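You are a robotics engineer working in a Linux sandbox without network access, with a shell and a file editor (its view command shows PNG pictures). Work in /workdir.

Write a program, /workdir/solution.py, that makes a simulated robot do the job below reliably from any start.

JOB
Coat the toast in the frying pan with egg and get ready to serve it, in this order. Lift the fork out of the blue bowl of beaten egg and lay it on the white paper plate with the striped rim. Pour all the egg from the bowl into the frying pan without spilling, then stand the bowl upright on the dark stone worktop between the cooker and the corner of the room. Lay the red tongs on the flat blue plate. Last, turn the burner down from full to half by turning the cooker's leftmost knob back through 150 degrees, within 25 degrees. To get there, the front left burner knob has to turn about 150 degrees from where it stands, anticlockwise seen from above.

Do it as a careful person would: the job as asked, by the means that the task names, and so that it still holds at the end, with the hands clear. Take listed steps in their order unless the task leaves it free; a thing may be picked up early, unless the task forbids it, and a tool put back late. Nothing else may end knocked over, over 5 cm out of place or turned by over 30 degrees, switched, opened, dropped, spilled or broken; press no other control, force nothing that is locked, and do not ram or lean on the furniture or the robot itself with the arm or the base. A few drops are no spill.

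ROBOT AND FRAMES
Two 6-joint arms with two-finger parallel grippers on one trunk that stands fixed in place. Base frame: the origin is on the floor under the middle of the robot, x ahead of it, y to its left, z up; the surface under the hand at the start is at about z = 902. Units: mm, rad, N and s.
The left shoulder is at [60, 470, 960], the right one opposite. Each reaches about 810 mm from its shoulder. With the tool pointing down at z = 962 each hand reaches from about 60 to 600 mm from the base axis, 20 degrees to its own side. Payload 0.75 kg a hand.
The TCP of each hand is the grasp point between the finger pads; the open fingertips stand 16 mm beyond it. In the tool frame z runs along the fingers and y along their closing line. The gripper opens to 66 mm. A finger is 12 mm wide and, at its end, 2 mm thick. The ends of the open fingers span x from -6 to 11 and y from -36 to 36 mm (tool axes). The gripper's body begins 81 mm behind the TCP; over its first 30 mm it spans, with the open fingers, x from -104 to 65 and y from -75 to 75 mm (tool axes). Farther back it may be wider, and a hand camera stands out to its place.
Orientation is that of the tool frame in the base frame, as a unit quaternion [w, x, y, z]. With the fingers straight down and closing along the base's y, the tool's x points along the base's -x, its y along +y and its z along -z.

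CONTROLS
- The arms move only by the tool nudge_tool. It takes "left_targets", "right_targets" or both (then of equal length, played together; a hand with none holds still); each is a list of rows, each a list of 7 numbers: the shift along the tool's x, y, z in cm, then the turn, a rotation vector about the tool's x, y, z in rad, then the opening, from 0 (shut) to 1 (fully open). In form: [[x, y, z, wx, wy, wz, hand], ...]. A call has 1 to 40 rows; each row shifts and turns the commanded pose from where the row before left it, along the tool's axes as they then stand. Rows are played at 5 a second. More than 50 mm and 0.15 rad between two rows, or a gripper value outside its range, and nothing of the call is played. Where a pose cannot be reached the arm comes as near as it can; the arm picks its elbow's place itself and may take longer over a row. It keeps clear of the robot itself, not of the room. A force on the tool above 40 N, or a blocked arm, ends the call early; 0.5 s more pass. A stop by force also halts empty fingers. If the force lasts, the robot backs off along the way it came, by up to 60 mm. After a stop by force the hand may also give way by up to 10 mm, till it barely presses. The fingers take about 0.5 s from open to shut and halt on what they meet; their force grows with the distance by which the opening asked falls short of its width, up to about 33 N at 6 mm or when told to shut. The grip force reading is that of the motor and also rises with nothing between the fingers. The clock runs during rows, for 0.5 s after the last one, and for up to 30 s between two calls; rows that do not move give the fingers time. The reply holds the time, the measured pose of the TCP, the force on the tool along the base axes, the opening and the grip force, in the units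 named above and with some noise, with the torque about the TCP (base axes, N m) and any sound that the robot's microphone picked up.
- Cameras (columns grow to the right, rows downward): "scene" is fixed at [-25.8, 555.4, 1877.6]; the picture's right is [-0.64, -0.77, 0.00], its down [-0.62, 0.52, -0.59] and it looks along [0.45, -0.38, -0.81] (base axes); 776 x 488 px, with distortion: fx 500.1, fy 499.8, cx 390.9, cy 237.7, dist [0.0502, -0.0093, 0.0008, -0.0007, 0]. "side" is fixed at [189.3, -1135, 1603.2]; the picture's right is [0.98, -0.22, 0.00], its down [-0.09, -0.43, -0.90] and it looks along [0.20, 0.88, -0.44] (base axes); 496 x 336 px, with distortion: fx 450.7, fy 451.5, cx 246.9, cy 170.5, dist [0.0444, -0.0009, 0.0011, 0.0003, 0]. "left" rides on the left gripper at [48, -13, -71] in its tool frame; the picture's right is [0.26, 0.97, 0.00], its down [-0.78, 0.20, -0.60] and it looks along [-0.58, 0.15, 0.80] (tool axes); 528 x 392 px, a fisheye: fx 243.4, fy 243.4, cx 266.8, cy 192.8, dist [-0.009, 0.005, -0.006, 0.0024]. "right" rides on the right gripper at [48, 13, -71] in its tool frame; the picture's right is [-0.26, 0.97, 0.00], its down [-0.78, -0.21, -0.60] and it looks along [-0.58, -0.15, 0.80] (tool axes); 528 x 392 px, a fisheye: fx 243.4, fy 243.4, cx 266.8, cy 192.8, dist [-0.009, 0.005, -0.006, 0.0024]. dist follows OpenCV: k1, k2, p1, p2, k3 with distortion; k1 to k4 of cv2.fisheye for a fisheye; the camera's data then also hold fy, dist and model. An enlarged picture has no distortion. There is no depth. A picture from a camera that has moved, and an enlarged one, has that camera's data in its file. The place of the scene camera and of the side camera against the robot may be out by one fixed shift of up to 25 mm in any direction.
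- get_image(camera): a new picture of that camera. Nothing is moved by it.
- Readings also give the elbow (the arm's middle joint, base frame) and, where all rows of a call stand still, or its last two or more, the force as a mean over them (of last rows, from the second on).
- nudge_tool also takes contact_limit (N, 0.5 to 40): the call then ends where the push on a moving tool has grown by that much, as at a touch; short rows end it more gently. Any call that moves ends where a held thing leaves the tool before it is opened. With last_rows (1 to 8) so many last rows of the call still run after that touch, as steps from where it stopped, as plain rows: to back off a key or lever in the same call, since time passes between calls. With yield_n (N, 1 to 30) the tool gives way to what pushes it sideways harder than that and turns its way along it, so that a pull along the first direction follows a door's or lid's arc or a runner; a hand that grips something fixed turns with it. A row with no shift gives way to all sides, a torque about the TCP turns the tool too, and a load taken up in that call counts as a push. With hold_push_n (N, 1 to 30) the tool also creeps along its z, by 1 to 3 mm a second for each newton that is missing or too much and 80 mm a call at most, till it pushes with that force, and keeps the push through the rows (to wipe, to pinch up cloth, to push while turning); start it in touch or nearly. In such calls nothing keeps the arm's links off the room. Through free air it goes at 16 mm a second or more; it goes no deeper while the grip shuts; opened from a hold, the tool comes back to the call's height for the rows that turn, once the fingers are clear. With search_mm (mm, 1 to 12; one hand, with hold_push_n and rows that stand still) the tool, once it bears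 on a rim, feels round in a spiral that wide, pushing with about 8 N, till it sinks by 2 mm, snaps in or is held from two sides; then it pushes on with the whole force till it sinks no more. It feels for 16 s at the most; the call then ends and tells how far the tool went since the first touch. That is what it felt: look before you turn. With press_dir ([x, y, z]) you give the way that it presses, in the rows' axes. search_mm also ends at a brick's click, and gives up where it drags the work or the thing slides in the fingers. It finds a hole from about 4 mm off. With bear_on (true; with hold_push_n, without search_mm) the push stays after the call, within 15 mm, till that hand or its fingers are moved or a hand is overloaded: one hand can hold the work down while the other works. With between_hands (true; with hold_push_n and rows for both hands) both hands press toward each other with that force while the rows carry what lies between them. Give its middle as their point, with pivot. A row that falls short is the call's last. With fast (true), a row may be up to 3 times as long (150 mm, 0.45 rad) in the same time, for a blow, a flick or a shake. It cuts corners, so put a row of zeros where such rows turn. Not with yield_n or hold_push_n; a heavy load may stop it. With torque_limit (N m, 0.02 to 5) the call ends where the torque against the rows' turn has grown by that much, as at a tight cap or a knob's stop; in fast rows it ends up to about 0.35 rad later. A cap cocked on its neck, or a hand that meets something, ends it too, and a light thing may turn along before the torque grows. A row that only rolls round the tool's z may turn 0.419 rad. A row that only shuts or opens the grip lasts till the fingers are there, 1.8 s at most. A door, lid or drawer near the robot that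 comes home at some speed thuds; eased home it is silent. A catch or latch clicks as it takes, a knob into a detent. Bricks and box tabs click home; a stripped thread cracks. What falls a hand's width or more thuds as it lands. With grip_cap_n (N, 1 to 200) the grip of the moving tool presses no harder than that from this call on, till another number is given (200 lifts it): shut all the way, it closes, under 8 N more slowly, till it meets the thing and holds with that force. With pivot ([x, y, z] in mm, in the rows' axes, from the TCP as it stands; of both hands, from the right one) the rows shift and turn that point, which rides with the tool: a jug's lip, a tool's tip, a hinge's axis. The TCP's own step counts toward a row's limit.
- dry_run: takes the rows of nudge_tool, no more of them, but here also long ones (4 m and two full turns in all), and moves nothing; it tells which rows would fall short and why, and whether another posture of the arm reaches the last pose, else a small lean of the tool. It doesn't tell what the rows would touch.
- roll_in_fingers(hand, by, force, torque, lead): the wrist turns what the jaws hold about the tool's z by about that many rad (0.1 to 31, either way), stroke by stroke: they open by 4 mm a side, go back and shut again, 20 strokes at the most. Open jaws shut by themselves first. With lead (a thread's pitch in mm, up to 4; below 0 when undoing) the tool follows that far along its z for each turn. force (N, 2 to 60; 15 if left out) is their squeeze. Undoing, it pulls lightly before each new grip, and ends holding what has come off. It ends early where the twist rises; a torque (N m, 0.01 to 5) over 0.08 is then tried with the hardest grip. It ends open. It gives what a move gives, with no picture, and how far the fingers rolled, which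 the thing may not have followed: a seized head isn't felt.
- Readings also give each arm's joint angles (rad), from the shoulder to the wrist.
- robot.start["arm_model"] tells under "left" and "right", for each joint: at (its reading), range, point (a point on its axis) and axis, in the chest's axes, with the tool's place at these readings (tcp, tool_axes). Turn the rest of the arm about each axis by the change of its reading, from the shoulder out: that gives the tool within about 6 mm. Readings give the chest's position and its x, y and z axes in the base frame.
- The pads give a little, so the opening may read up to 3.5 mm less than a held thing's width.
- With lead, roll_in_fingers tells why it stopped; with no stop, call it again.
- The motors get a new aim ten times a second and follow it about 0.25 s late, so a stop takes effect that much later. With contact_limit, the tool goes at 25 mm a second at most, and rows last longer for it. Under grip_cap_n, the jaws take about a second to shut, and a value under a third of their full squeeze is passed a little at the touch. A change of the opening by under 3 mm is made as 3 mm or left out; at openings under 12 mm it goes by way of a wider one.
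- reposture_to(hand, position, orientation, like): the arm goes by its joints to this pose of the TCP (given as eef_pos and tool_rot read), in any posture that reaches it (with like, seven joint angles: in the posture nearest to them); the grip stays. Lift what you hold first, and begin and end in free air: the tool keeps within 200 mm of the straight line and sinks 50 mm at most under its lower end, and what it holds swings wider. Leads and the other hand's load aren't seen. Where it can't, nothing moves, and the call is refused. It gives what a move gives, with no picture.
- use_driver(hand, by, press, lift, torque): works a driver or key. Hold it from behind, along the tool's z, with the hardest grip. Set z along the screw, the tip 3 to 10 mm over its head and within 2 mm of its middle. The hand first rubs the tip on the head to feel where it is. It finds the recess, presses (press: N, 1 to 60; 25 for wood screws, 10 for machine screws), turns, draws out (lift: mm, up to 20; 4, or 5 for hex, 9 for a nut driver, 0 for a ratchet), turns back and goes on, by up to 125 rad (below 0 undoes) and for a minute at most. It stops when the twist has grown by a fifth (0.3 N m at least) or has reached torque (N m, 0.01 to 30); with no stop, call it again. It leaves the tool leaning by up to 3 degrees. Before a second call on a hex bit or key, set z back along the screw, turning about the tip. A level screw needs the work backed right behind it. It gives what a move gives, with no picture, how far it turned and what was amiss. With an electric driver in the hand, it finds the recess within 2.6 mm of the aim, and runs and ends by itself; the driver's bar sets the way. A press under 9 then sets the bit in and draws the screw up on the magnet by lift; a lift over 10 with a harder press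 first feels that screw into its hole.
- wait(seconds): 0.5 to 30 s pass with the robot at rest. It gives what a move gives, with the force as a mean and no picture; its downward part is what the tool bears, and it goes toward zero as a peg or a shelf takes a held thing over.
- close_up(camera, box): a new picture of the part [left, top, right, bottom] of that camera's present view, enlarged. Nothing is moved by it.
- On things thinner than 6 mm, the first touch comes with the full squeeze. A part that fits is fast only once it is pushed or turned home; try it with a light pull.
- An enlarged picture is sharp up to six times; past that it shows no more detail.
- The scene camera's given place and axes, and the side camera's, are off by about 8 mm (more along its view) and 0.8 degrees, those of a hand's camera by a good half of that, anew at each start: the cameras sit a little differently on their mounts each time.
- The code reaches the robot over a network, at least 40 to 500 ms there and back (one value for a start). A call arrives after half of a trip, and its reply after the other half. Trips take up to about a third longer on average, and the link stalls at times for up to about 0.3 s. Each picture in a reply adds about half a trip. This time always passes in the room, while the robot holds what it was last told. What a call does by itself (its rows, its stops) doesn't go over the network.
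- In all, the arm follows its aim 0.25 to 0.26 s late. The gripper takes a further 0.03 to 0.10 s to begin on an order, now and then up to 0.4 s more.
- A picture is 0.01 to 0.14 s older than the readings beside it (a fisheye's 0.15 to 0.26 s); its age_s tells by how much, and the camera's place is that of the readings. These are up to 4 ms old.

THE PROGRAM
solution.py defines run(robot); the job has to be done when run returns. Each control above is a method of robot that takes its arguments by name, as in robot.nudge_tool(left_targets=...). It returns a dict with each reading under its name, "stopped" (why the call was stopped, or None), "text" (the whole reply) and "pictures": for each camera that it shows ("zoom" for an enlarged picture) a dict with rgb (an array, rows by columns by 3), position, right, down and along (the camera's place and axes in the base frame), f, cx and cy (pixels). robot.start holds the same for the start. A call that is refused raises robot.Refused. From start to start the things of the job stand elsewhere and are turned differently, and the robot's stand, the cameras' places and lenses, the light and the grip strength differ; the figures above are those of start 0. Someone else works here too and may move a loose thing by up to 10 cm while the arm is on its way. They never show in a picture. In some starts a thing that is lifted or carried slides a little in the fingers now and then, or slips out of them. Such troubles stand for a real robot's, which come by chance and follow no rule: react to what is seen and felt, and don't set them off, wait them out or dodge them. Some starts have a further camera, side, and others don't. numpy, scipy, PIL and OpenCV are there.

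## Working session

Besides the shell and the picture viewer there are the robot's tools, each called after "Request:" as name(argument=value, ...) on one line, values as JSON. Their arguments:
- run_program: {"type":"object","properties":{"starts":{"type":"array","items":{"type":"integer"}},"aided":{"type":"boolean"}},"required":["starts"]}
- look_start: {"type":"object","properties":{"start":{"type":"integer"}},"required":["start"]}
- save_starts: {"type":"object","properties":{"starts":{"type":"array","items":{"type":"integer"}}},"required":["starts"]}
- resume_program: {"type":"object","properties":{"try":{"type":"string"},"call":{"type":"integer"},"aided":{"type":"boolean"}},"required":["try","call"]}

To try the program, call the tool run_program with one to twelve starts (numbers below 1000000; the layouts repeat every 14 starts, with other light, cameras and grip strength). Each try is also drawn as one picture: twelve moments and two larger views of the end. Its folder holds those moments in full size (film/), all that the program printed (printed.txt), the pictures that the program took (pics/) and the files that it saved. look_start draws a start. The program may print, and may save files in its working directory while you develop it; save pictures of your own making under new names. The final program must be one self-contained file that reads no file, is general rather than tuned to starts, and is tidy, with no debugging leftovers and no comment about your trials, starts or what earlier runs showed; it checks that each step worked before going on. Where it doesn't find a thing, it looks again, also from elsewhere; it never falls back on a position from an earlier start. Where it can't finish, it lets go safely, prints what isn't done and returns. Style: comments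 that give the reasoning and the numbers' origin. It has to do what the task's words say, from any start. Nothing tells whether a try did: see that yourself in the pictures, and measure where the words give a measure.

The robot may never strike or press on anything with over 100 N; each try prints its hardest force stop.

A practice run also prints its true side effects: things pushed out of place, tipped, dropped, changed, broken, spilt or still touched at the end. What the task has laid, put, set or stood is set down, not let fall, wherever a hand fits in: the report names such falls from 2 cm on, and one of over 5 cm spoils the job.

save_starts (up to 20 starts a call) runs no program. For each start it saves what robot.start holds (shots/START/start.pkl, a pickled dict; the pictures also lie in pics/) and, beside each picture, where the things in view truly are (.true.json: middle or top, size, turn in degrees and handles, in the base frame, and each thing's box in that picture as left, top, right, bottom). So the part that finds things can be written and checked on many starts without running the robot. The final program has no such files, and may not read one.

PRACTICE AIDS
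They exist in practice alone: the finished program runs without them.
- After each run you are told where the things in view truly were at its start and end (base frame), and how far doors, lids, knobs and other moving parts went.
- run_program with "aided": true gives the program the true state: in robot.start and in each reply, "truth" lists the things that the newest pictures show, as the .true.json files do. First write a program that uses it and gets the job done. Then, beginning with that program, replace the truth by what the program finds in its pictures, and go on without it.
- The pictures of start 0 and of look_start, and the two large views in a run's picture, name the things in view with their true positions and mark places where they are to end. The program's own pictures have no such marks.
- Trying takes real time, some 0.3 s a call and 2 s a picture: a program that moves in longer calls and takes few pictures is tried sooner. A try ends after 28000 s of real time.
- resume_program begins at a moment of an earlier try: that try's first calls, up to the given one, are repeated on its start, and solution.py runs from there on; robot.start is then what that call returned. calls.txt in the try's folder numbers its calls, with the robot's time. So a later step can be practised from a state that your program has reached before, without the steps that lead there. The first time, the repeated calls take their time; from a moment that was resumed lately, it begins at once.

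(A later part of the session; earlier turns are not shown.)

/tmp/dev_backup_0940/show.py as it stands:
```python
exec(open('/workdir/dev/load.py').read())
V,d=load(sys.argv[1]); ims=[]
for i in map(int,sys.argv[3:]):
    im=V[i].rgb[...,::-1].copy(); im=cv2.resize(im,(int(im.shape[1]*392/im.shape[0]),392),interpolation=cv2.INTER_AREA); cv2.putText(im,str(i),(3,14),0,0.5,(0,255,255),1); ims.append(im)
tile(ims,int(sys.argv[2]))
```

```bash
cd /workdir; cat dev/p1_core.py; cat dev/load.py dev/show.py dev/ed.py dev/forkset.py
```

```text
"""Coat the toast with egg and get ready to serve it.

The arms' readings are off by some degrees, so the program first looks round with both hand cameras and
works out the joints' zero errors from those pictures. From then on it knows where its fingers and cameras
truly are, finds each thing anew just before it reaches for it, and checks each step by eye or by feel.
Lengths are in mm, in the base frame; angles are in rad unless they go through rad().
"""
from types import SimpleNamespace

import cv2
import numpy as np
import scipy.sparse as sparse
from scipy import ndimage
from scipy.optimize import least_squares
from scipy.sparse.linalg import spsolve
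from scipy.spatial import cKDTree
from scipy.spatial.transform import Rotation

rad = np.radians
norm = np.linalg.norm
UP = np.array([0.0, 0.0, 1.0])
DOWN = np.diag([-1.0, 1.0, -1.0])  # the tool pointing down, closing along y


class Failed(Exception):
    """A step could not be done; the text says what is amiss."""


class Slipped(Exception):
    """The shut fingers hold nothing any more; the argument is where the thing's middle last was."""


# ---------------------------------------------------------------- geometry

def unit(v):
    v = np.asarray(v, float)
    return v / (norm(v, axis=-1, keepdims=True) + 1e-12)


def turn(vector):
    """The matrix of a rotation vector."""
    return cv2.Rodrigues(np.array(vector, float))[0]


def rotvec(R):
    return Rotation.from_matrix(R).as_rotvec()


def Rz(a):
    c, s = np.cos(a), np.sin(a)
    return np.array([[c, -s, 0], [s, c, 0], [0, 0, 1.0]])


def Ry(a):
    c, s = np.cos(a), np.sin(a)
    return np.array([[c, 0, s], [0, 1.0, 0], [-s, 0, c]])


def wrap(a, period=2 * np.pi):
    return (a + period / 2) % period - period / 2


def level(a):
    """The level unit vector(s) at heading a."""
    return np.stack([np.cos(a), np.sin(a), np.zeros_like(a, float)], -1)


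def heading(v):
    return np.arctan2(v[1], v[0])


def at_height(p, z):
    return np.array([p[0], p[1], z], float)


def tool_down(yaw=0.0, lean=0.0, lean_to=0.0):
    """The tool pointing down, turned by yaw about the vertical, then its tip leaned towards heading lean_to."""
    return turn(-lean * level(lean_to + np.pi / 2)) @ Rz(yaw) @ DOWN


def between(a, b, s):
    """The pose a fraction s of the way from pose a to pose b; a pose is (position, rotation matrix)."""
    return a[0] + s * (b[0] - a[0]), a[1] @ turn(s * rotvec(a[1].T @ b[1]))


def apart(a, b):
    """The distance and the angle between two poses."""
    return np.array([norm(b[0] - a[0]), norm(rotvec(a[1].T @ b[1]))])


def compose(a, b):
    return a[0] + a[1] @ b[0], a[1] @ b[1]


def invert(a):
    return -a[1].T @ a[0], a[1].T


def raised(pose, height):
    return pose[0] + height * UP, pose[1]


def placed(pose, points):
    """Points given in a pose's own frame, in the frame that the pose is given in."""
    return pose[0] + points @ pose[1].T


def level_gap(a, b):
    return norm((a - b)[..., :2], axis=-1)


def box_points(xs, ys, zs):
    return np.array([[x, y, z] for x in xs for y in ys for z in zs], float)


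# ---------------------------------------------------------------- the arms' kinematics

# Link lengths as robot.start["arm_model"] gives them: the elbow lies 300 along and 60 beside the upper arm.
UPPER, FOREARM, HAND = np.array([60.0, 0.0, 300.0]), 300.0, 200.0
UPPER_LEN, UPPER_BEND = norm(UPPER), np.arctan2(UPPER[0], UPPER[2])
JOINTS = [0, 1, 3, 4, 5, 6]  # the third of the seven readings is no joint
# How far each joint gives under the arm's weight, in rad per mm of lever (fitted to pictures of the room).
SAG = np.array([0.0, 0.0, 6e-5, 0.0, 0.0, 0.0])


class Chain:
    """One arm's joints, and the errors of its readings as far as they have been worked out."""

    def __init__(self, side, model, chest):
        self.shoulder = np.array(chest, float) + model["point"][1]
        self.mirror = -1.0 if side == "left" else 1.0  # the left arm's rolling joints count the other way
        self.limits = np.array(model["range"], float)[JOINTS]
        # Zero errors of the six joints, then shift and turn of the camera on its mount.
        self.errors, self.shift = np.zeros(12), np.zeros(3)

    def forward(self, q):
        """The TCP's position and rotation, the elbow and the wrist."""
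        m = self.mirror
        R = Rz(m * q[0]) @ Ry(q[1])
        elbow = self.shoulder + R @ UPPER
        R = R @ Ry(q[2])
        wrist = elbow + R[:, 2] * FOREARM
        R = R @ Rz(m * q[3]) @ Ry(q[4]) @ Rz(m * q[5])
        return wrist + R[:, 2] * HAND, R, elbow, wrist

    def stretch(self, p, R):
        """The distance from shoulder to wrist; the straight arm gives 606."""
        return norm(p - R[:, 2] * HAND - self.shoulder)

    def inverse(self, p, R):
        """The joint angles with the elbow up and the wrist bent down; out of reach, those of the straight arm."""
        w = p - R[:, 2] * HAND - self.shoulder
        bend = np.arccos(np.clip((w @ w - UPPER_LEN ** 2 - FOREARM ** 2) / (2 * UPPER_LEN * FOREARM), -1, 1))
        lift = np.arctan2(np.hypot(w[0], w[1]), w[2]) - np.arctan2(FOREARM * np.sin(bend),
                                                                   UPPER_LEN + FOREARM * np.cos(bend))
        M = (Rz(heading(w)) @ Ry(lift + bend)).T @ R
        m = self.mirror
        return np.array([m * heading(w), lift - UPPER_BEND, bend + UPPER_BEND, m * np.arctan2(M[1, 2], M[0, 2]),
                         np.arccos(np.clip(M[2, 2], -1, 1)), m * np.arctan2(M[2, 1], -M[2, 0])])

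    def joint_error(self, q, errors):
        p, R, elbow, wrist = self.forward(q)
        lever = level(self.mirror * q[0]) @ ((p + wrist) / 2 - elbow)
        return errors[:6] + SAG * lever

    def adopt(self, errors):
        """Pictures leave a shift of the whole arm open. It is chosen so that the fingertips are read rightly in a
        plain pose ahead of the shoulder, which brings both arms into one frame within a few mm."""
        self.errors, self.shift = errors, np.zeros(3)
        plain = self.shoulder + [340, 0, 40]
        self.shift = plain - self.true_pose(plain, DOWN)[0]

    def true_pose(self, p, R, errors=None):
        """Where the tool is when it is read at (p, R)."""
        q = self.inverse(p, R)
        p, R = self.forward(q + self.joint_error(q, self.errors if errors is None else errors))[:2]
        return p + self.shift, R

    def readings(self, p, R):
        """The joint angles that are read when the tool is truly at (p, R)."""
        q = self.inverse(p - self.shift, R)
        return q - self.joint_error(q, self.errors)

    def camera_pose(self, read, mount, errors):
        p, R = self.true_pose(*read, errors)
        return p + R @ (mount[0] + errors[6:9]), R @ turn(errors[9:]) @ mount[1]

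    def margin(self, p, R):
        """How comfortably a true pose is reached: mm of spare stretch, or of joint travel at the hand's length."""
        q = self.readings(p, R)
        spare = np.minimum(q - self.limits[:, 0], self.limits[:, 1] - q)[[0, 1, 3, 4, 5]].min()
        straight_wrist = q[4] - 0.15  # there the two rolling joints would have to flip
        return min(UPPER_LEN + FOREARM - self.stretch(p - self.shift, R), HAND * min(spare, straight_wrist))

    def passes_end(self, poses):
        """Whether the last joint would have to pass its end to go through these closely spaced poses."""
        return np.abs(np.diff([self.readings(*pose)[5] for pose in poses])).max() > np.pi

    def way_margin(self, a, b):
        """The least margin on the straight way between two poses."""
        way = [between(a, b, s) for s in np.linspace(0, 1, 7)]
        return -np.inf if self.passes_end(way) else min(self.margin(*pose) for pose in way[1:-1])


# ---------------------------------------------------------------- pictures

# Shares of a colour in the whole brightness, so that they hold in any light; the 40 tames the grain in the dark.
COLOURS = {
    "blue": lambda r, g, b: (b - r) / (r + g + b + 40),
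    "deep blue": lambda r, g, b: np.clip((b - r) / (r + g + b + 40), 0, 0.15),  # shading on blue then makes no edge
    "yellow": lambda r, g, b: (np.minimum(r, g) - b) / (r + g + b + 40),
    "golden": lambda r, g, b: np.minimum(r - b, 3 * (r - g) - 1.5 * (g - b)) / (r + g + b + 100),  # toast, wood
    "red": lambda r, g, b: (r - np.maximum(g, b)) / (r + g + b + 40),
    "white": lambda r, g, b: np.minimum(np.minimum(r, g), b) / 255,
    "light": lambda r, g, b: (r + g + b) / 765,
    "r+g": lambda r, g, b: (r + g) / 510,
    "b-r": lambda r, g, b: (b - r) / 255,
}

# One finger as four cross-sections (tool axes, y from its inner face), measured in pictures, plus 2 mm all round.
FINGER = np.array([[[x, y, z] for x in xs for y in ys] for z, xs, ys in [
    (18, (-7, 11), (-2, 5)), (0, (-12, 17), (-2, 12)), (-45, (-27, 34), (1, 29)), (-78, (-22, 32), (4, 34))]], float)


class View:
    """A hand camera's fisheye picture with the camera's pose (C, R), which follows the arm's calibration."""

    def __init__(self, picture, chain, read, opening):
        self.rgb = np.ascontiguousarray(picture["rgb"])
        self.f = np.array([picture["f"], picture["fy"]], float)
        self.centre = np.array([picture["cx"], picture["cy"]], float)
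        self.dist = np.r_[picture["dist"][::-1], 1]
        axes = Rotation.from_matrix(np.array([picture[k] for k in ("right", "down", "along")]).T).as_matrix()
        self.chain, self.read, self.opening = chain, read, opening
        self.mount = compose(invert(read), (np.array(picture["position"], float), axes))
        self.place()

    def place(self):
        self.C, self.R = self.chain.camera_pose(self.read, self.mount, self.chain.errors)
        self.tool = self.chain.true_pose(*self.read)
        self.layers = {}

    def layer(self, name):
        """One of the COLOURS as an image, with NaN where the fingers or the lens's black corners hide the room."""
        if name not in self.layers:
            image = COLOURS[name](*self.rgb.astype(np.float32).transpose(2, 0, 1))
            self.layers[name] = np.where(self.hidden(), np.float32("nan"), image)
        return self.layers[name]

    def hidden(self):
        if "hidden" not in self.layers:
            rows, columns = np.indices(self.rgb.shape[:2])
            mask = (np.hypot(columns - self.centre[0], rows - self.centre[1]) > 1.08 * self.f[0]).astype(np.uint8)
            for side in (-1, 1):
                corners = placed(self.tool, (FINGER + [0, self.opening / 2, 0]) * [1, side, 1])
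                # Straight edges bend in a fisheye, so the finger is filled in as many thin slices.
                steps = np.linspace(0, len(corners) - 1, 25)
                slices = [corners[int(s)] + s % 1 * (corners[int(np.ceil(s))] - corners[int(s)]) for s in steps]
                for pair in zip(slices, slices[1:]):
                    pixels = np.clip(self.project(np.vstack(pair)), -3000, 3000).astype(np.int32)
                    cv2.fillConvexPoly(mask, cv2.convexHull(pixels), 1)
            self.layers["hidden"] = mask > 0
        return self.layers["hidden"]

    def bearings(self, pixels):
        """Unit rays through pixels, in the camera's axes."""
        xy = (np.asarray(pixels, float).reshape(-1, 2) - self.centre) / self.f
        a = bent = norm(xy, axis=1) + 1e-12
        for _ in range(6):
            a = bent / np.polyval(self.dist, a * a)
        return np.c_[xy * (np.sin(a) / bent)[:, None], np.cos(a)]

    def project(self, points):
        c = (points - self.C) @ self.R
        r = norm(c[..., :2], axis=-1, keepdims=True) + 1e-12
        a = np.minimum(np.arctan2(r, c[..., 2:]), 1.5)
        return c[..., :2] * a * np.polyval(self.dist, a * a) / r * self.f + self.centre

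    def sample(self, points, name=None):
        """A layer's values at a 2-D grid of points, NaN where they aren't seen."""
        uv = self.project(points).astype(np.float32)
        if name is None: return cv2.remap(self.rgb, uv[..., 0], uv[..., 1], cv2.INTER_LINEAR)  #DEV
        return cv2.remap(self.layer(name), uv[..., 0], uv[..., 1], cv2.INTER_LINEAR, borderValue=float("nan"))


# ---------------------------------------------------------------- calibration

def feature_tracks(views):
    """Points of the room seen in three views or more, as lists of (view number, bearing)."""
    sift = cv2.SIFT_create(nfeatures=1500, contrastThreshold=0.012, enable_precise_upscale=True)
    found = []
    for view in views:
        keys, desc = sift.detectAndCompute(cv2.cvtColor(view.rgb, cv2.COLOR_RGB2GRAY), None)
        if desc is None:
            keys, desc = [], np.zeros((0, 128), np.float32)
        pixels = np.array([k.pt for k in keys]).reshape(-1, 2)
        found.append((pixels, view.bearings(pixels), np.sqrt(desc / (desc.sum(1, keepdims=True) + 1e-6))))
    parent = {}

    def root(node):
        while parent.setdefault(node, node) != node:
            node = parent[node]
        return node

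    for i, (pix_i, ray_i, desc_i) in enumerate(found):
        for j, (pix_j, ray_j, desc_j) in enumerate(found[:i]):
            if min(len(pix_i), len(pix_j)) < 20:
                continue
            alike = desc_i @ desc_j.T
            a, b = np.arange(len(pix_i)), alike.argmax(1)
            second, best = np.sqrt(np.maximum(2 - 2 * np.partition(alike, -2, axis=1)[:, -2:], 1e-9)).T
            keep = (alike.argmax(0)[b] == a) & (best < 0.8 * second)  # mutual, and Lowe's ratio test
            keep &= norm(pix_i - pix_j[b], axis=1) > 3  # what stays put in the picture is the fingers
            wi, wj = ray_i @ views[i].R.T, ray_j[b] @ views[j].R.T
            # The readings are good to some degrees (0.15 rad allowed), which already rules out wild matches.
            keep &= np.abs((unit(np.cross(wi, views[j].C - views[i].C)) * wj).sum(1)) < 0.15
            keep &= ((wi * wj).sum(1) > 0.6) & (ray_i[:, 2] > 0.3) & (ray_j[b, 2] > 0.3)
            a, b = a[keep], b[keep]
            if len(a) < 14:
                continue
            inliers = cv2.findEssentialMat(ray_i[a, :2] / ray_i[a, 2:], ray_j[b, :2] / ray_j[b, 2:], np.eye(3),
                                           cv2.USAC_MAGSAC, 0.999, 0.004)[1]  # 0.004 rad is one pixel
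            if inliers is not None and inliers.sum() >= 12:
                for u, v in zip(a[inliers.ravel() > 0], b[inliers.ravel() > 0]):
                    parent[root((i, u))] = root((j, v))
    groups = {}
    for node in list(parent):
        groups.setdefault(root(node), []).append(node)
    return [[(i, found[i][1][u]) for i, u in group] for group in groups.values()
            if len(group) >= 3 and len({i for i, _ in group}) == len(group)]


def calibrate(chain, views):
    """Bundle adjustment: find the joint and mount errors under which all views agree on the room's points.

    Returns, for each view, how many of its points then lie within a pixel of where they should.
    """
    points, seen_in, seen_point, bearings = [], [], [], []
    for track in feature_tracks(views):
        origins = np.array([views[i].C for i, _ in track])
        rays = np.array([views[i].R @ b for i, b in track])
        across = np.eye(3) - rays[:, :, None] * rays[:, None, :]
        if np.linalg.eigvalsh(across.sum(0))[0] < 0.01:  # rays nearly parallel: no depth
            continue
        x = np.linalg.solve(across.sum(0), np.einsum("nij,nj->i", across, origins))
        if (unit(x - origins) * rays).sum(1).min() > 0.98 and norm(x - origins, axis=1).min() > 80:
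            seen_in += [i for i, _ in track]
            bearings += [b for _, b in track]
            seen_point += [len(points)] * len(track)
            points.append(x)
    n = len(views)
    if len(points) < 30:
        return np.zeros(n, int)
    X, vi, pi, bearings = np.array(points), np.array(seen_in), np.array(seen_point), np.array(bearings)
    errors, own = chain.errors.copy(), np.zeros((n, 6))
    # Expected sizes: the task's 2 to 6 degrees come from the wrist; a mount is off by some mm and half a degree.
    # Each view may also stray from the model by a little (own), for the play in the gears.
    spread = np.r_[rad([0.1, 0.7, 0.7, 3, 3, 3]), [5] * 3, rad([0.4] * 3),
                   np.tile([0.5] * 3 + [rad(0.08)] * 3, n), np.full(X.size, 1e3)]
    steps = np.r_[[1e-4] * 6, [1e-2] * 3, [1e-4] * 3]
    columns = np.c_[np.tile(np.arange(12), (len(vi), 1)), 12 + vi[:, None] * 6 + np.arange(6),
                    12 + own.size + pi[:, None] * 3 + np.arange(3)]
    f = views[0].f[0]
    for round_ in range(25):
        C, R, slope = np.zeros((n, 3)), np.zeros((n, 3, 3)), np.zeros((n, 6, 12))
        for i, v in enumerate(views):
            c, r = chain.camera_pose(v.read, v.mount, errors)
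            for k, h in enumerate(steps):
                ck, rk = chain.camera_pose(v.read, v.mount, errors + h * np.eye(12)[k])
                d = rk @ r.T
                slope[i, :, k] = np.r_[ck - c, d[2, 1], d[0, 2], d[1, 0]] / h
            C[i], R[i] = c + own[i, :3], turn(own[i, 3:]) @ r
        to_point = X[pi] - C[vi]
        u, w = unit(to_point), np.einsum("nij,nj->ni", R[vi], bearings)
        miss = norm(u - w, axis=1) * f
        # A Cauchy loss that narrows from 10 pixels to 0.6; a good feature is right to 0.4 pixels.
        weight = f / 0.4 / np.sqrt(1 + (miss / max(0.6, 10 * 0.75 ** round_)) ** 2)
        by_point = (np.eye(3) - u[:, :, None] * u[:, None, :]) / norm(to_point, axis=1)[:, None, None]
        by_pose = np.concatenate([-by_point, np.cross(np.eye(3), w[:, None, :])], 2)
        blocks = np.concatenate([by_pose @ slope[vi], by_pose, by_point], 2) * weight[:, None, None]
        J = sparse.csr_matrix((blocks.ravel(), (np.repeat(np.arange(3 * len(vi)), 21),
                                                np.repeat(columns, 3, 0).ravel())), (3 * len(vi), len(spread)))
        prior = np.r_[errors, own.ravel(), np.zeros(X.size)] / spread ** 2
        change = -spsolve((J.T @ J + sparse.diags(spread ** -2)).tocsc(),
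                          J.T @ ((u - w) * weight[:, None]).ravel() + prior)
        errors += change[:12]
        own += change[12:12 + own.size].reshape(own.shape)
        X += change[-X.size:].reshape(X.shape)
    chain.adopt(errors)
    for view in views:
        view.place()
    calibrate.debug = dict(X=X, own=own, miss=miss, vi=vi, pi=pi)  #DEV
    return np.bincount(vi[miss < 1], minlength=n)
import pickle,sys,time,glob,os
exec(open('/workdir/dev/p1_core.py').read())
exec(open('/workdir/dev/p0_dev.py').read())
for f in sorted(glob.glob('/workdir/dev/p[2-8]*.py')): exec(open(f).read())
np.set_printoptions(precision=1,suppress=True,linewidth=200)
_st=pickle.load(open('/workdir/shots/1/start.pkl','rb'))
def load(run):
    d=pickle.load(open(f'/workdir/runs/{run}/log.pkl','rb')); V=[]
    ch={h:Chain(h,_st['arm_model'][h],[0,0,960]) for h in('left','right')}
    for x in d['views']:
        v=View.__new__(View); v.__dict__.update(x); v.layers={}
        if x.get('model',1) is None: V.append(None); continue
        if len(v.dist)==4: v.dist=np.r_[v.dist[::-1],1]
        if x['chain']:
            v.chain=ch['left' if x['chain'][0]<0 else 'right']; v.chain.adopt(x['chain'][1])
        V.append(v)
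    d['ch']=ch
    return V,d
def ortho(v,o,a,b,ra,rb,s=4,grid=10,gamma=1.0):
    A=np.arange(ra[0],ra[1],1/s);B=np.arange(rb[0],rb[1],1/s)
    P=np.array(o,float)+A[None,:,None]*np.array(a,float)+B[:,None,None]*np.array(b,float)
    im=(255*(v.sample(P)/255.)**gamma).astype(np.uint8)[...,::-1].copy(); ov=im.copy()
    for k in range(int(np.ceil(ra[0]/grid))*grid,int(ra[1]),grid):
        x=int((k-ra[0])*s); cv2.line(ov,(x,0),(x,len(B)),(0,255,0) if k else (0,0,255),1); cv2.putText(im,str(k),(x+1,10),0,0.33,(255,255,0),1); cv2.putText(ov,str(k),(x+1,10),0,0.33,(255,255,0),1)
    for k in range(int(np.ceil(rb[0]/grid))*grid,int(rb[1]),grid):
        y=int((k-rb[0])*s); cv2.line(ov,(0,y),(len(A),y),(0,255,0) if k else (0,0,255),1); cv2.putText(im,str(k),(0,y-1),0,0.33,(255,255,0),1); cv2.putText(ov,str(k),(0,y-1),0,0.33,(255,255,0),1)
    return cv2.addWeighted(im,0.7,ov,0.3,0)
def tile(ims,cols,out='/tmp/m.png'):
    h=max(i.shape[0] for i in ims);w=max(i.shape[1] for i in ims)
    ims=[np.pad(i,((0,h-i.shape[0]),(0,w-i.shape[1]),(0,0))) for i in ims]; ims+=[ims[0]*0]*(-len(ims)%cols)
    cv2.imwrite(out,np.vstack([np.hstack(ims[k:k+cols]) for k in range(0,len(ims),cols)]))
def tri(obs):
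    O=np.array([v.C for v,_ in obs]);D=np.array([(v.bearings(u)@v.R.T)[0] for v,u in obs]);M=np.eye(3)-D[:,:,None]*D[:,None,:]
    x=np.linalg.solve(M.sum(0),np.einsum('nij,nj->i',M,O)); return x,norm(np.einsum('nij,nj->ni',M,x-O),axis=1)
exec(open('/workdir/dev/load.py').read())
# show.py cols run:i,j run:k ...
ims=[]
for a in sys.argv[2:]:
    run,ids=a.split(':'); V,d=load(run)
    for i in map(int,ids.split(',')):
        im=V[i].rgb[...,::-1].copy(); cv2.putText(im,f'{run} {i}',(3,14),0,0.5,(0,255,255),1); ims.append(im)
tile(ims,int(sys.argv[1]))
def sub(p,*pairs):
    s=open(p).read()
    for a,b in pairs:
        assert s.count(a)==1,(p,a,s.count(a)); s=s.replace(a,b)
    open(p,'w').write(s)
def block(p,a,b,new):
    s=open(p).read(); i=s.index(a); j=s.index(b,i+1); open(p,'w').write(s[:i]+new+s[j:])
P1,P2,P3,P4,P5,M=['dev/'+f for f in 'p1_core.py p2_arm.py p3_see.py p4_plan.py p5_move.py main.py'.split()]
exec(open('/workdir/dev/load.py').read())
S=[]
for run in sorted(os.listdir('runs')):
    if run[:3]<'011' or not os.path.exists(f'runs/{run}/log.pkl'): continue
    f=f'runs/{run}/trace.txt'
    txt=open(f if os.path.exists(f) else f'runs/{run}/printed.txt').read()
    V,d=load(run)
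    m=re.search(r'paper plate[^\[\n]*\[(.*?)\]',txt)
    if not m: continue
    at=np.array(eval(m.group(1)))
    mm=re.search(r'\n[ >]*plate ',txt); i=mm.start() if mm else -1
    if i<0: continue
    laid=int(re.findall(r'view (\d+)',txt[:i])[-1])
    for k,v in enumerate(V):
        if v.chain.mirror>0 or k==laid or norm(v.C-at)>380: continue
        p=find_paper_plate(v,at[2]-PAPER_H,at,60)
        if p: S.append((run,k,k>laid,p.at,dict(v.__dict__,layers={})))
print(len(S),sum(s[2] for s in S))
pickle.dump(S,open('/tmp/forkset.pkl','wb'))
```

```bash
cd /workdir; for s in 15 16 19 22 23; do echo "=== $s"; awk '/DROP/{f=1} f' runs/015_start$s/trace.txt | grep -E '^  >|view' | cut -c1-170 | awk '/view/{v=$2; next} {print "v" v, $0}' | head -24; cat runs/015_start$s/printed.txt | head -3; done
```

```text
=== 15
v   > DROP 0.715 [533.4 479.7 993.4]
v   > slipped [533.4 480.  937.7]
v27   > fork (([546. , 517.7, 943.7]), score=0.288, yaw=4.502)
v27   > grip [ 1.  -0.   4.9]
v28   > in place None 0.165
v29   > fork (([581.7, 628. , 943.7]), score=0.411, yaw=5.235)
v30   > fork (([601.3, 605.6, 943.7]), score=0.374, yaw=4.747)
Stopped while laying the fork on the paper plate: the fork or the plate is out of reach.
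Not done: laying the fork on the paper plate; pouring the egg into the pan; standing the bowl on the worktop; laying the tongs on the blue plate; turning the burner down
=== 16
Stopped while laying the fork on the paper plate: the fork is not to be seen.
Not done: laying the fork on the paper plate; pouring the egg into the pan; standing the bowl on the worktop; laying the tongs on the blue plate; turning the burner down
=== 19
v   > DROP 0.739 [ 531.6  446.8 1002.8]
v   > slipped [531.6 447.3 937.8]
v27   > fork (([459.6, 425.3, 937.8]), score=0.469, yaw=-0.017)
v28   > fork (([587.2, 486.2, 943.8]), score=0.409, yaw=1.291)
v29   > fork (([534.2, 591.2, 943.8]), score=0.340, yaw=5.986)
v30   > fork (([597.5, 567.6, 943.8]), score=0.293, yaw=4.817)
v31   > fork (([542.2, 474.3, 943.8]), score=0.287, yaw=4.956)
Stopped while laying the fork on the paper plate: the fork is not to be seen.
Not done: laying the fork on the paper plate; pouring the egg into the pan; standing the bowl on the worktop; laying the tongs on the blue plate; turning the burner down
=== 22
v   > DROP 0.123 [ 569.6  351.7 1015.8]
v   > slipped [568.8 353.  937.8]
v27   > fork (([559.8, 316.8, 937.8]), score=0.825, yaw=-0.034)
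v27   > grip [-2.   0.   4.6]
v28   > in place (([561.8, 315.8, 937.8]), score=0.933, yaw=0.034) 0.933
v29   > in place (([561.8, 315.8, 937.8]), score=0.877, yaw=0.034) 0.877
v29   > lay 9.290 59.999
v30   > plate (([610.8, 585.6, 924.2]), score=0.003)
v31   > fork (([661. , 552.6, 943.8]), score=0.414, yaw=1.535)
v32   > fork (([666.9, 562.7, 943.8]), score=0.398, yaw=1.710)
Stopped while laying the fork on the paper plate: the fork or the plate is out of reach.
Not done: laying the fork on the paper plate; pouring the egg into the pan; standing the bowl on the worktop; laying the tongs on the blue plate; turning the burner down
=== 23
v   > DROP 0.492 [ 574.4  381.1 1017.2]
v   > slipped [574.7 380.9 938.7]
v27   > fork (([568.7, 439.5, 944.7]), score=0.270, yaw=4.153)
v28   > fork (([644.5, 531.5, 944.7]), score=0.369, yaw=5.026)
v29   > fork None
v30   > fork (([654.4, 519.4, 944.7]), score=0.414, yaw=4.747)
Stopped while laying the fork on the paper plate: the fork or the plate is out of reach.
Not done: laying the fork on the paper plate; pouring the egg into the pan; standing the bowl on the worktop; laying the tongs on the blue plate; turning the burner down
```

```bash
cd /workdir; grep -E '^  >|view' runs/015_start17/trace.txt | cut -c1-190 | awk '/view/{v=$2; next} {print "v" v, $0}' | tail -n +10
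```

```text
v22   > blue plate (([ 607.6, -329.6,  932.9]), score=0.002)
v22   > tongs (([ 449.6, -283.6,  931. ]), score=0.710, yaw=4.712)
v22   > STEP laying the fork on the paper plate
v23   > bowl (([566.8, 264.9, 974.3]), score=0.002, ears=2.862)
v24   > fork (([562.2, 267.2, 939.3]), score=0.824, yaw=6.161)
v24   > grip [-1.   0.   4.9]
v25   > in place (([562.2, 266.2, 939.3]), score=0.815, yaw=6.178) 0.815
v26   > in place (([561.2, 266.2, 939.3]), score=0.761, yaw=6.195) 0.761
v26   > lay 8.862 14.999
v26   > DROP 0.892 [ 525.2  504.2 1003. ]
v26   > slipped [524.9 504.7 939.3]
v27   > fork (([508.6, 535. , 945.3]), score=0.682, yaw=0.506)
v27   > STEP pouring the egg into the pan
v28   > pan (([595.3, -10.5, 968.3]), score=0.002)
v29   > right sees pan (([591. ,  -9.4, 965.4]), score=0.002)
v30   > bowl (([566.5, 265.2, 973.9]), score=0.002, ears=2.862)
v30   > rim grip 38.089 90.0 [ 87.    1.9 -12. ]
v31   > bowl now [562.5 269.2 974.3]
v32   > bowl now [562.5 269.2 974.3]
v33   > seat True (([-0.3, -0. ,  0.6]), ([-0.3, -0. ,  1.9]), 45, 58)
v33   > pour 24.133 (([-135.,  135.]), 45)
v35   > seat True (([-1.1, -0. ,  1.7]), ([-0.4, -0.8,  2.3]), 46, 58)
v35   > pan (([594.1, -11. , 969.6]), score=0.001)
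v36   > seat True (([-1. , -0. ,  1.2]), ([-0.9, -1. ,  2.2]), 46, 58)
v37   > seat True (([-0.2, -0. ,  5.7]), ([ 0.6, -2.4,  0.8]), 43, 57)
v38   > seat True (([-0.1,  0. ,  7. ]), ([ 0.9, -2.7,  1. ]), 45, 58)
v39   > seat True (([-0.4, -0. ,  5.8]), ([ 0.2, -2.8,  0.5]), 44, 57)
v40   > seat True (([-0.2, -0. ,  5.3]), ([ 0.6, -2.5,  1.5]), 46, 58)
v41   > seat True (([-0.8, -0. ,  1.6]), ([-0.8, -1.5,  1.9]), 44, 57)
v43   > egg 1.0 0.001
v43   > STEP standing the bowl on the worktop
v43   > stand [572.9 279.4 974.3]
v44   > seat True (([-0.3,  0. ,  1.2]), ([-1.2, -1.2,  0.7]), 44, 56)
v45   > bowl (([574.9, 281.7, 973.6]), score=0.002, ears=3.106)
v45   > STEP laying the tongs on the blue plate
v46   > tongs (([ 453.6, -283.6,  932.3]), score=0.537, yaw=4.729)
v46   > grip [-31.7   0.    7.8]
v47   > in place (([ 453.6, -283.6,  932.3]), score=0.694, yaw=4.712) 0.694
v48   > in place (([ 453.6, -283.6,  932.3]), score=0.682, yaw=4.712) 0.682
v48   > lay 9.338 0.0
v48   > DROP 0.572 [ 546.3 -316.1  992.2]
v48   > slipped [ 546.  -316.9  932.3]
v49   > tongs (([ 553.1, -322.1,  946.3]), score=0.508, yaw=5.654)
v49   > grip [-80.   0.   8.]
v50   > in place (([ 543.1, -314.1,  946.3]), score=0.746, yaw=5.619) 0.746
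v51   > in place (([ 543.1, -314.1,  946.3]), score=0.743, yaw=5.619) 0.743
v51   > lay 3.797 0.0
v53   > plate from above None
v54   > plate from above None
v54   > plate None
v55   > tongs (([ 553. , -321.1,  946.3]), score=0.516, yaw=5.689)
v55   > grip [-80.   0.   8.]
v56   > in place (([ 541. , -313.1,  946.3]), score=0.744, yaw=5.654) 0.744
v57   > in place (([ 541. , -313.1,  946.3]), score=0.750, yaw=5.654) 0.750
v57   > lay 3.565 0.0
v59   > plate from above None
v60   > plate from above None
v60   > plate None
v61   > tongs (([ 557.3, -308.2,  946.3]), score=0.502, yaw=5.881)
v61   > grip [-80.   0.   8.]
v62   > in place (([ 541.3, -300.2,  946.3]), score=0.755, yaw=5.899) 0.755
v63   > in place (([ 539.3, -300.2,  946.3]), score=0.769, yaw=5.899) 0.769
v63   > lay 2.402 0.0
v65   > plate from above None
v66   > plate from above None
v66   > plate None
v67   > tongs (([ 557.8, -307.8,  946.3]), score=0.507, yaw=5.864)
v67   > grip [-80.   0.   8.]
v68   > in place (([ 541.8, -299.8,  946.3]), score=0.768, yaw=5.881) 0.768
v69   > in place (([ 541.8, -299.8,  946.3]), score=0.771, yaw=5.881) 0.771
v69   > lay 2.511 0.0
v71   > plate from above None
v72   > plate from above None
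v72   > plate None
v73   > tongs (([ 557.5, -307.6,  946.3]), score=0.531, yaw=5.846)
v73   > grip [-56.7   0.    7.8]
v74   > in place (([ 541.5, -301.6,  946.3]), score=0.820, yaw=5.864) 0.820
v75   > in place (([ 541.5, -301.6,  946.3]), score=0.846, yaw=5.864) 0.846
v75   > lay 1.808 -14.999
v76   > plate (([ 612.4, -333.1,  935.6]), score=0.002)
v77   > tongs (([ 600.7, -328.6,  946.3]), score=0.738, yaw=6.021)
v77   > STEP turning the burner down
v78   > pan (([595.4, -10.6, 968.1]), score=0.002)
v79   > knob None (([357.8,  49.4, 891.8]), 59.999, 0.342) [0.1 0.2 0.1 0.2 0.1]
v79   > turn 150.000 [27.9 20.  60.   3.1 49.8 19.7]
v80   > knob None (([357.7,  49.1, 892.6]), 212.0, 0.358) [0.3 0.2 0.1 0.3 0.1]
```

```bash
cd /workdir; python3 dev/show.py 3 015_start15:27,28,29 015_start19:27,28,29 015_start22:27,31,32 015_start23:27,28,29; grep -E '^  >|view' runs/015_start16/trace.txt | cut -c1-190 | awk '/view/{v=$2; next} {print "v" v, $0}' | tail -n +10
```

```text
v22   > blue plate (([ 577.9, -328.1,  930.7]), score=0.002)
v22   > tongs (([ 397.9, -286.1,  932.1]), score=0.670, yaw=4.729)
v22   > STEP laying the fork on the paper plate
v23   > bowl (([517.2, 265.8, 973. ]), score=0.002, ears=2.862)
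v24   > fork (([513.7, 266.9, 938. ]), score=0.839, yaw=6.161)
v24   > grip [0. 0. 5.]
v25   > in place (([513.7, 266.9, 938. ]), score=0.810, yaw=6.195) 0.810
v26   > in place (([513.7, 266.9, 938. ]), score=0.818, yaw=6.195) 0.818
v26   > lay 8.186 -45.0
v26   > slipped [495.5 325.6 938. ]
v27   > fork (([482.1, 249.1, 938. ]), score=0.513, yaw=3.141)
v28   > fork None
v29   > fork None
v30   > fork None
v41   > fork (([490.1, 235.1, 938. ]), score=0.502, yaw=2.495)
v42   > fork None
```

View /tmp/m.png

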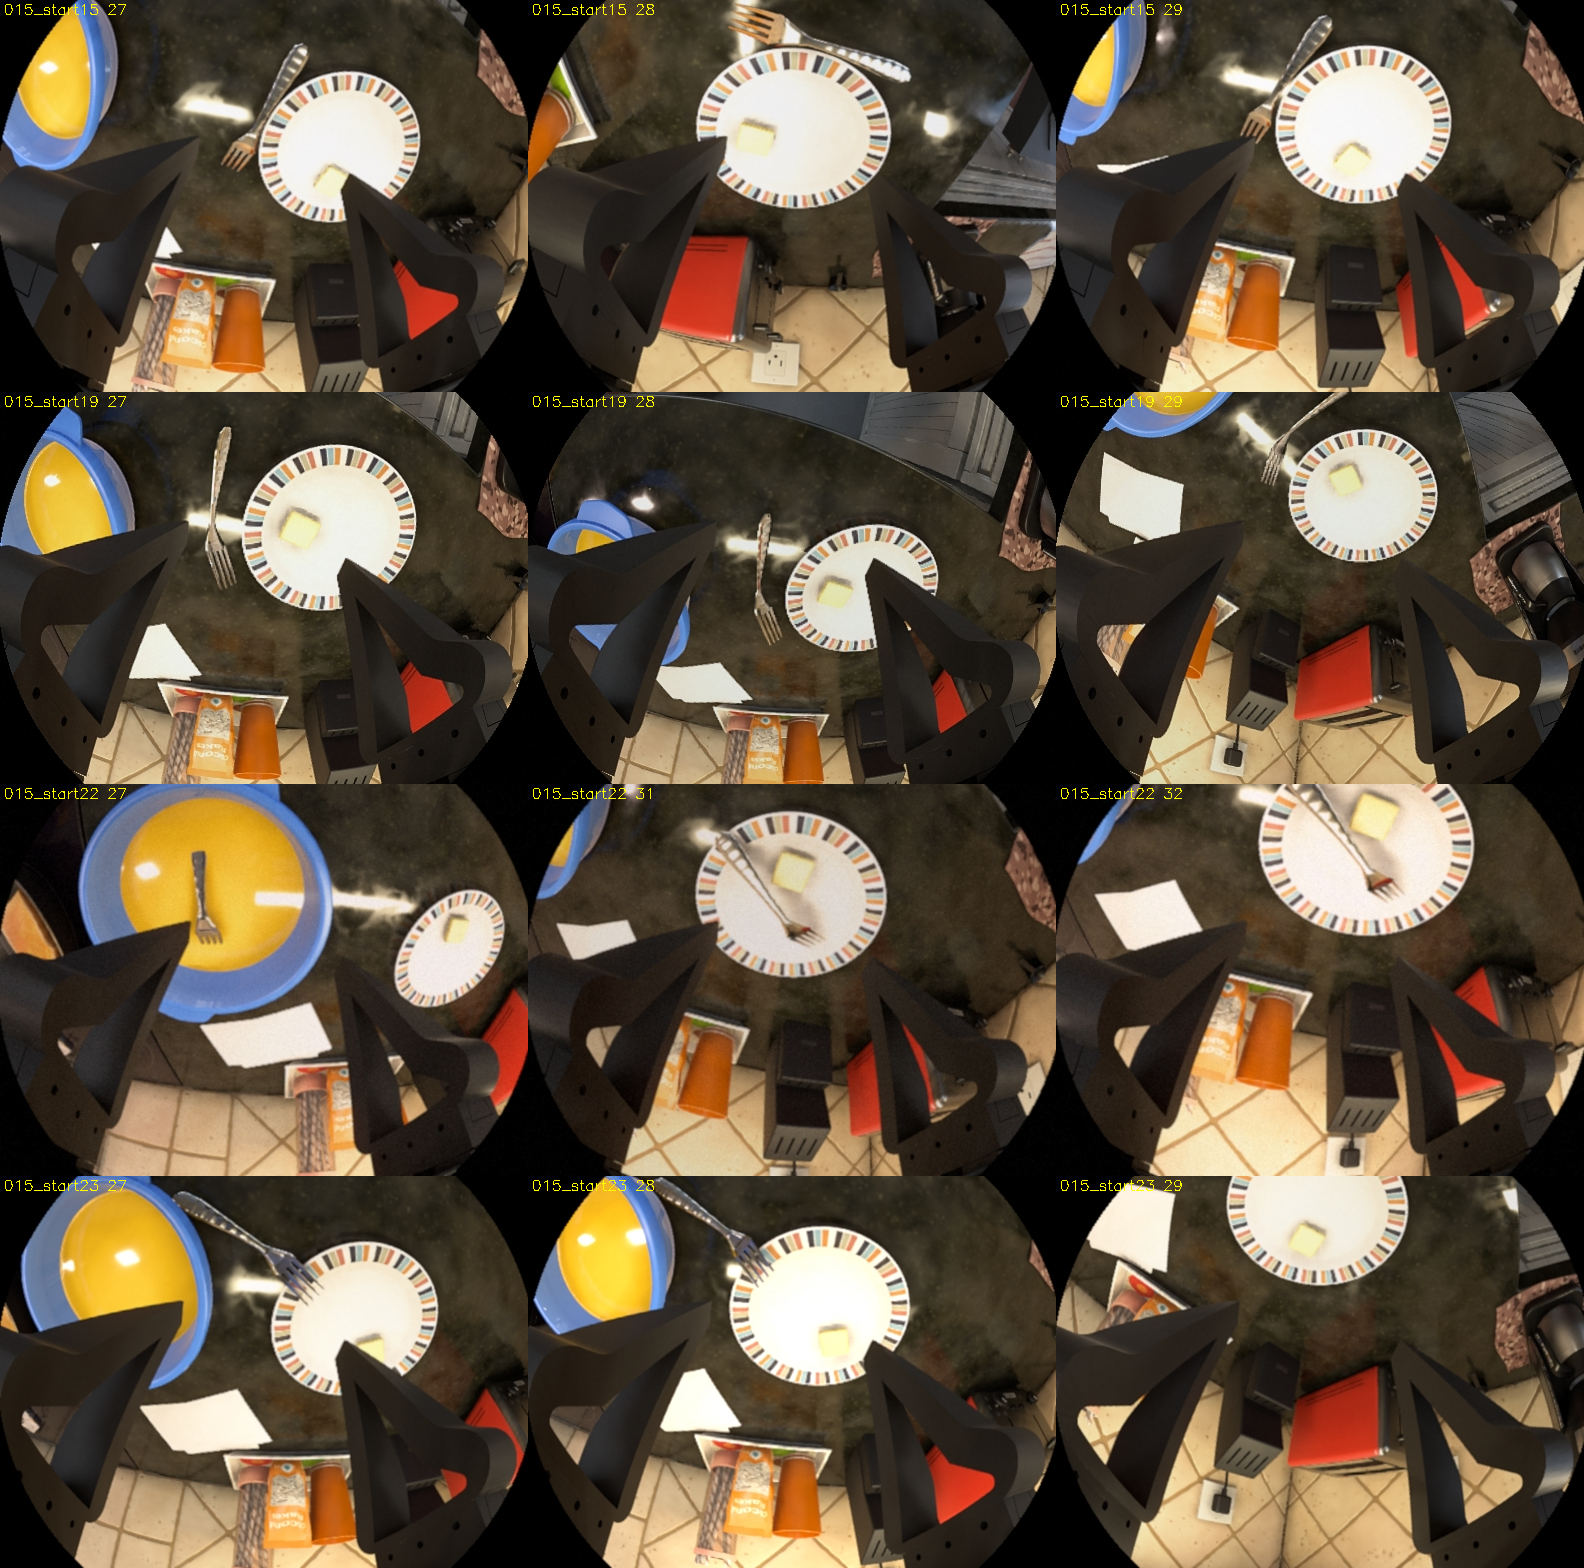

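```bash
cd /workdir; awk '/STEP laying the fork/{f=1} f' runs/015_start16/trace.txt | cut -c1-230 | head -32; python3 dev/show.py 3 015_start16:26,27,28,29,30,42 015_start17:49,52,53,54,76,77
```

```text
  > STEP laying the fork on the paper plate
   t=103.6 wall=362 l n=11  p=[ 502.  290. 1090.] off=[ 2.   3.2 -1.6] rot=[0.1 0.6 0.5] m=40 F=[-21.   9. -12.] w=65.9 g=0.1 
   view 23 left wall=369
  > bowl (([517.2, 265.8, 973. ]), score=0.002, ears=2.862)
   t=105.7 wall=372 l n=5  p=[ 512.  279. 1052.] off=[-0.6 -2.7  4.6] rot=[-0.7 -1.  -0.2] m=40 F=[-3.  2.  4.] w=65.9 g=0.0 
   view 24 left wall=380
  > fork (([513.7, 266.9, 938. ]), score=0.839, yaw=6.161)
  > grip [0. 0. 5.]
   t=109.4 wall=388 l n=6  p=[ 513.  266. 1020.] off=[-0.7 -0.7 -3. ] rot=[ 0.3  0.8 -0.5] m=44 F=[ 6. -2.  8.] w=65.9 g=0.2 
   view 25 left wall=394
  > in place (([513.7, 266.9, 938. ]), score=0.810, yaw=6.195) 0.810
   t=111.4 wall=397 l n=4  p=[513. 267. 970.] off=[-0.5 -0.4 -7.9] rot=[0.4 1.  0. ] m=64 F=[21. -9.  5.] w=29.9 g=0.0 
   t=112.5 wall=399 l n=2  p=[514. 266. 974.] off=[ 0.1 -0.5 -4.1] rot=[0.1 0.1 0. ] m=65 F=[19. -9.  3.] w=29.9 g=0.2 
   t=113.6 wall=401 l n=2  p=[514. 266. 980.] off=[ 0.7 -0.5  1.6] rot=[-0.2 -0.3  0. ] m=64 F=[ -5.   1. -10.] w=29.9 g=0.1 
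   view 26 left wall=404
  > in place (([513.7, 266.9, 938. ]), score=0.818, yaw=6.195) 0.818
   t=115.7 wall=408 l n=5  p=[514. 267. 946.] off=[0.  0.3 2.7] rot=[-0.2 -0.2 -0. ] m=77 F=[ 4. -3.  7.] w=29.9 g=0.2 
   t=117.2 wall=416 l n=3  p=[514. 267. 945.] off=[0.  0.4 2.1] rot=[-0.  -0.2 -0. ] m=78 F=[ 4. -2.  8.] w=7.2 g=25.9 
   t=118.6 wall=422 l n=4  p=[513. 267. 961.] off=[-0.3  0.4 -1.7] rot=[-0.   0.3 -0. ] m=71 F=[ -3.   0. -10.] w=7.2 g=25.8 
  > lay 8.186 -45.0
   t=121.2 wall=428 l n=12  p=[ 496.  326. 1031.] off=[  33.2 -126.7   24.4] rot=[-1.  -2.3 19.9] m=72 F=[ 6. -1.  2.] w=0.0 g=19.5 stopped in row 6 (left hand): the held thing left the tool; the commanded pose is now the measured
   t=122.2 wall=431 l n=2  p=[ 496.  326. 1031.] off=[  33.2 -126.7   24.3] rot=[-1.  -2.3 19.9] m=72 F=[ 5. -1.  2.] w=0.0 g=20.2 
   t=123.5 wall=436 l n=3  p=[ 494.  323. 1074.] off=[-1.9 -2.6  3.2] rot=[-0.  -0.7 -0.1] m=51 F=[-22.   8. -13.] w=0.0 g=20.1 
  > slipped [495.5 325.6 938. ]
   t=125.6 wall=440 l n=5  p=[ 488.  339. 1051.] off=[-1.4 -2.   3.1] rot=[ 0.3 -0.6  0.1] m=75 F=[22. -8.  7.] w=65.9 g=0.0 
   view 27 left wall=444
  > fork (([482.1, 249.1, 938. ]), score=0.513, yaw=3.141)
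   t=129.1 wall=451 l n=6  p=[ 477.  265. 1049.] off=[-1.  -1.   1.6] rot=[-0.1  0.1 -0.3] m=59 F=[-20.  10. -11.] w=65.9 g=0.1 
   view 28 left wall=458
  > fork None
   t=133.2 wall=466 l n=9  p=[ 451.  257. 1107.] off=[ 0.1 -1.3  2.1] rot=[-0.1 -0.4  0.2] m=43 F=[ -2.   3. -11.] w=65.9 g=0.1 
   view 29 left wall=470
```

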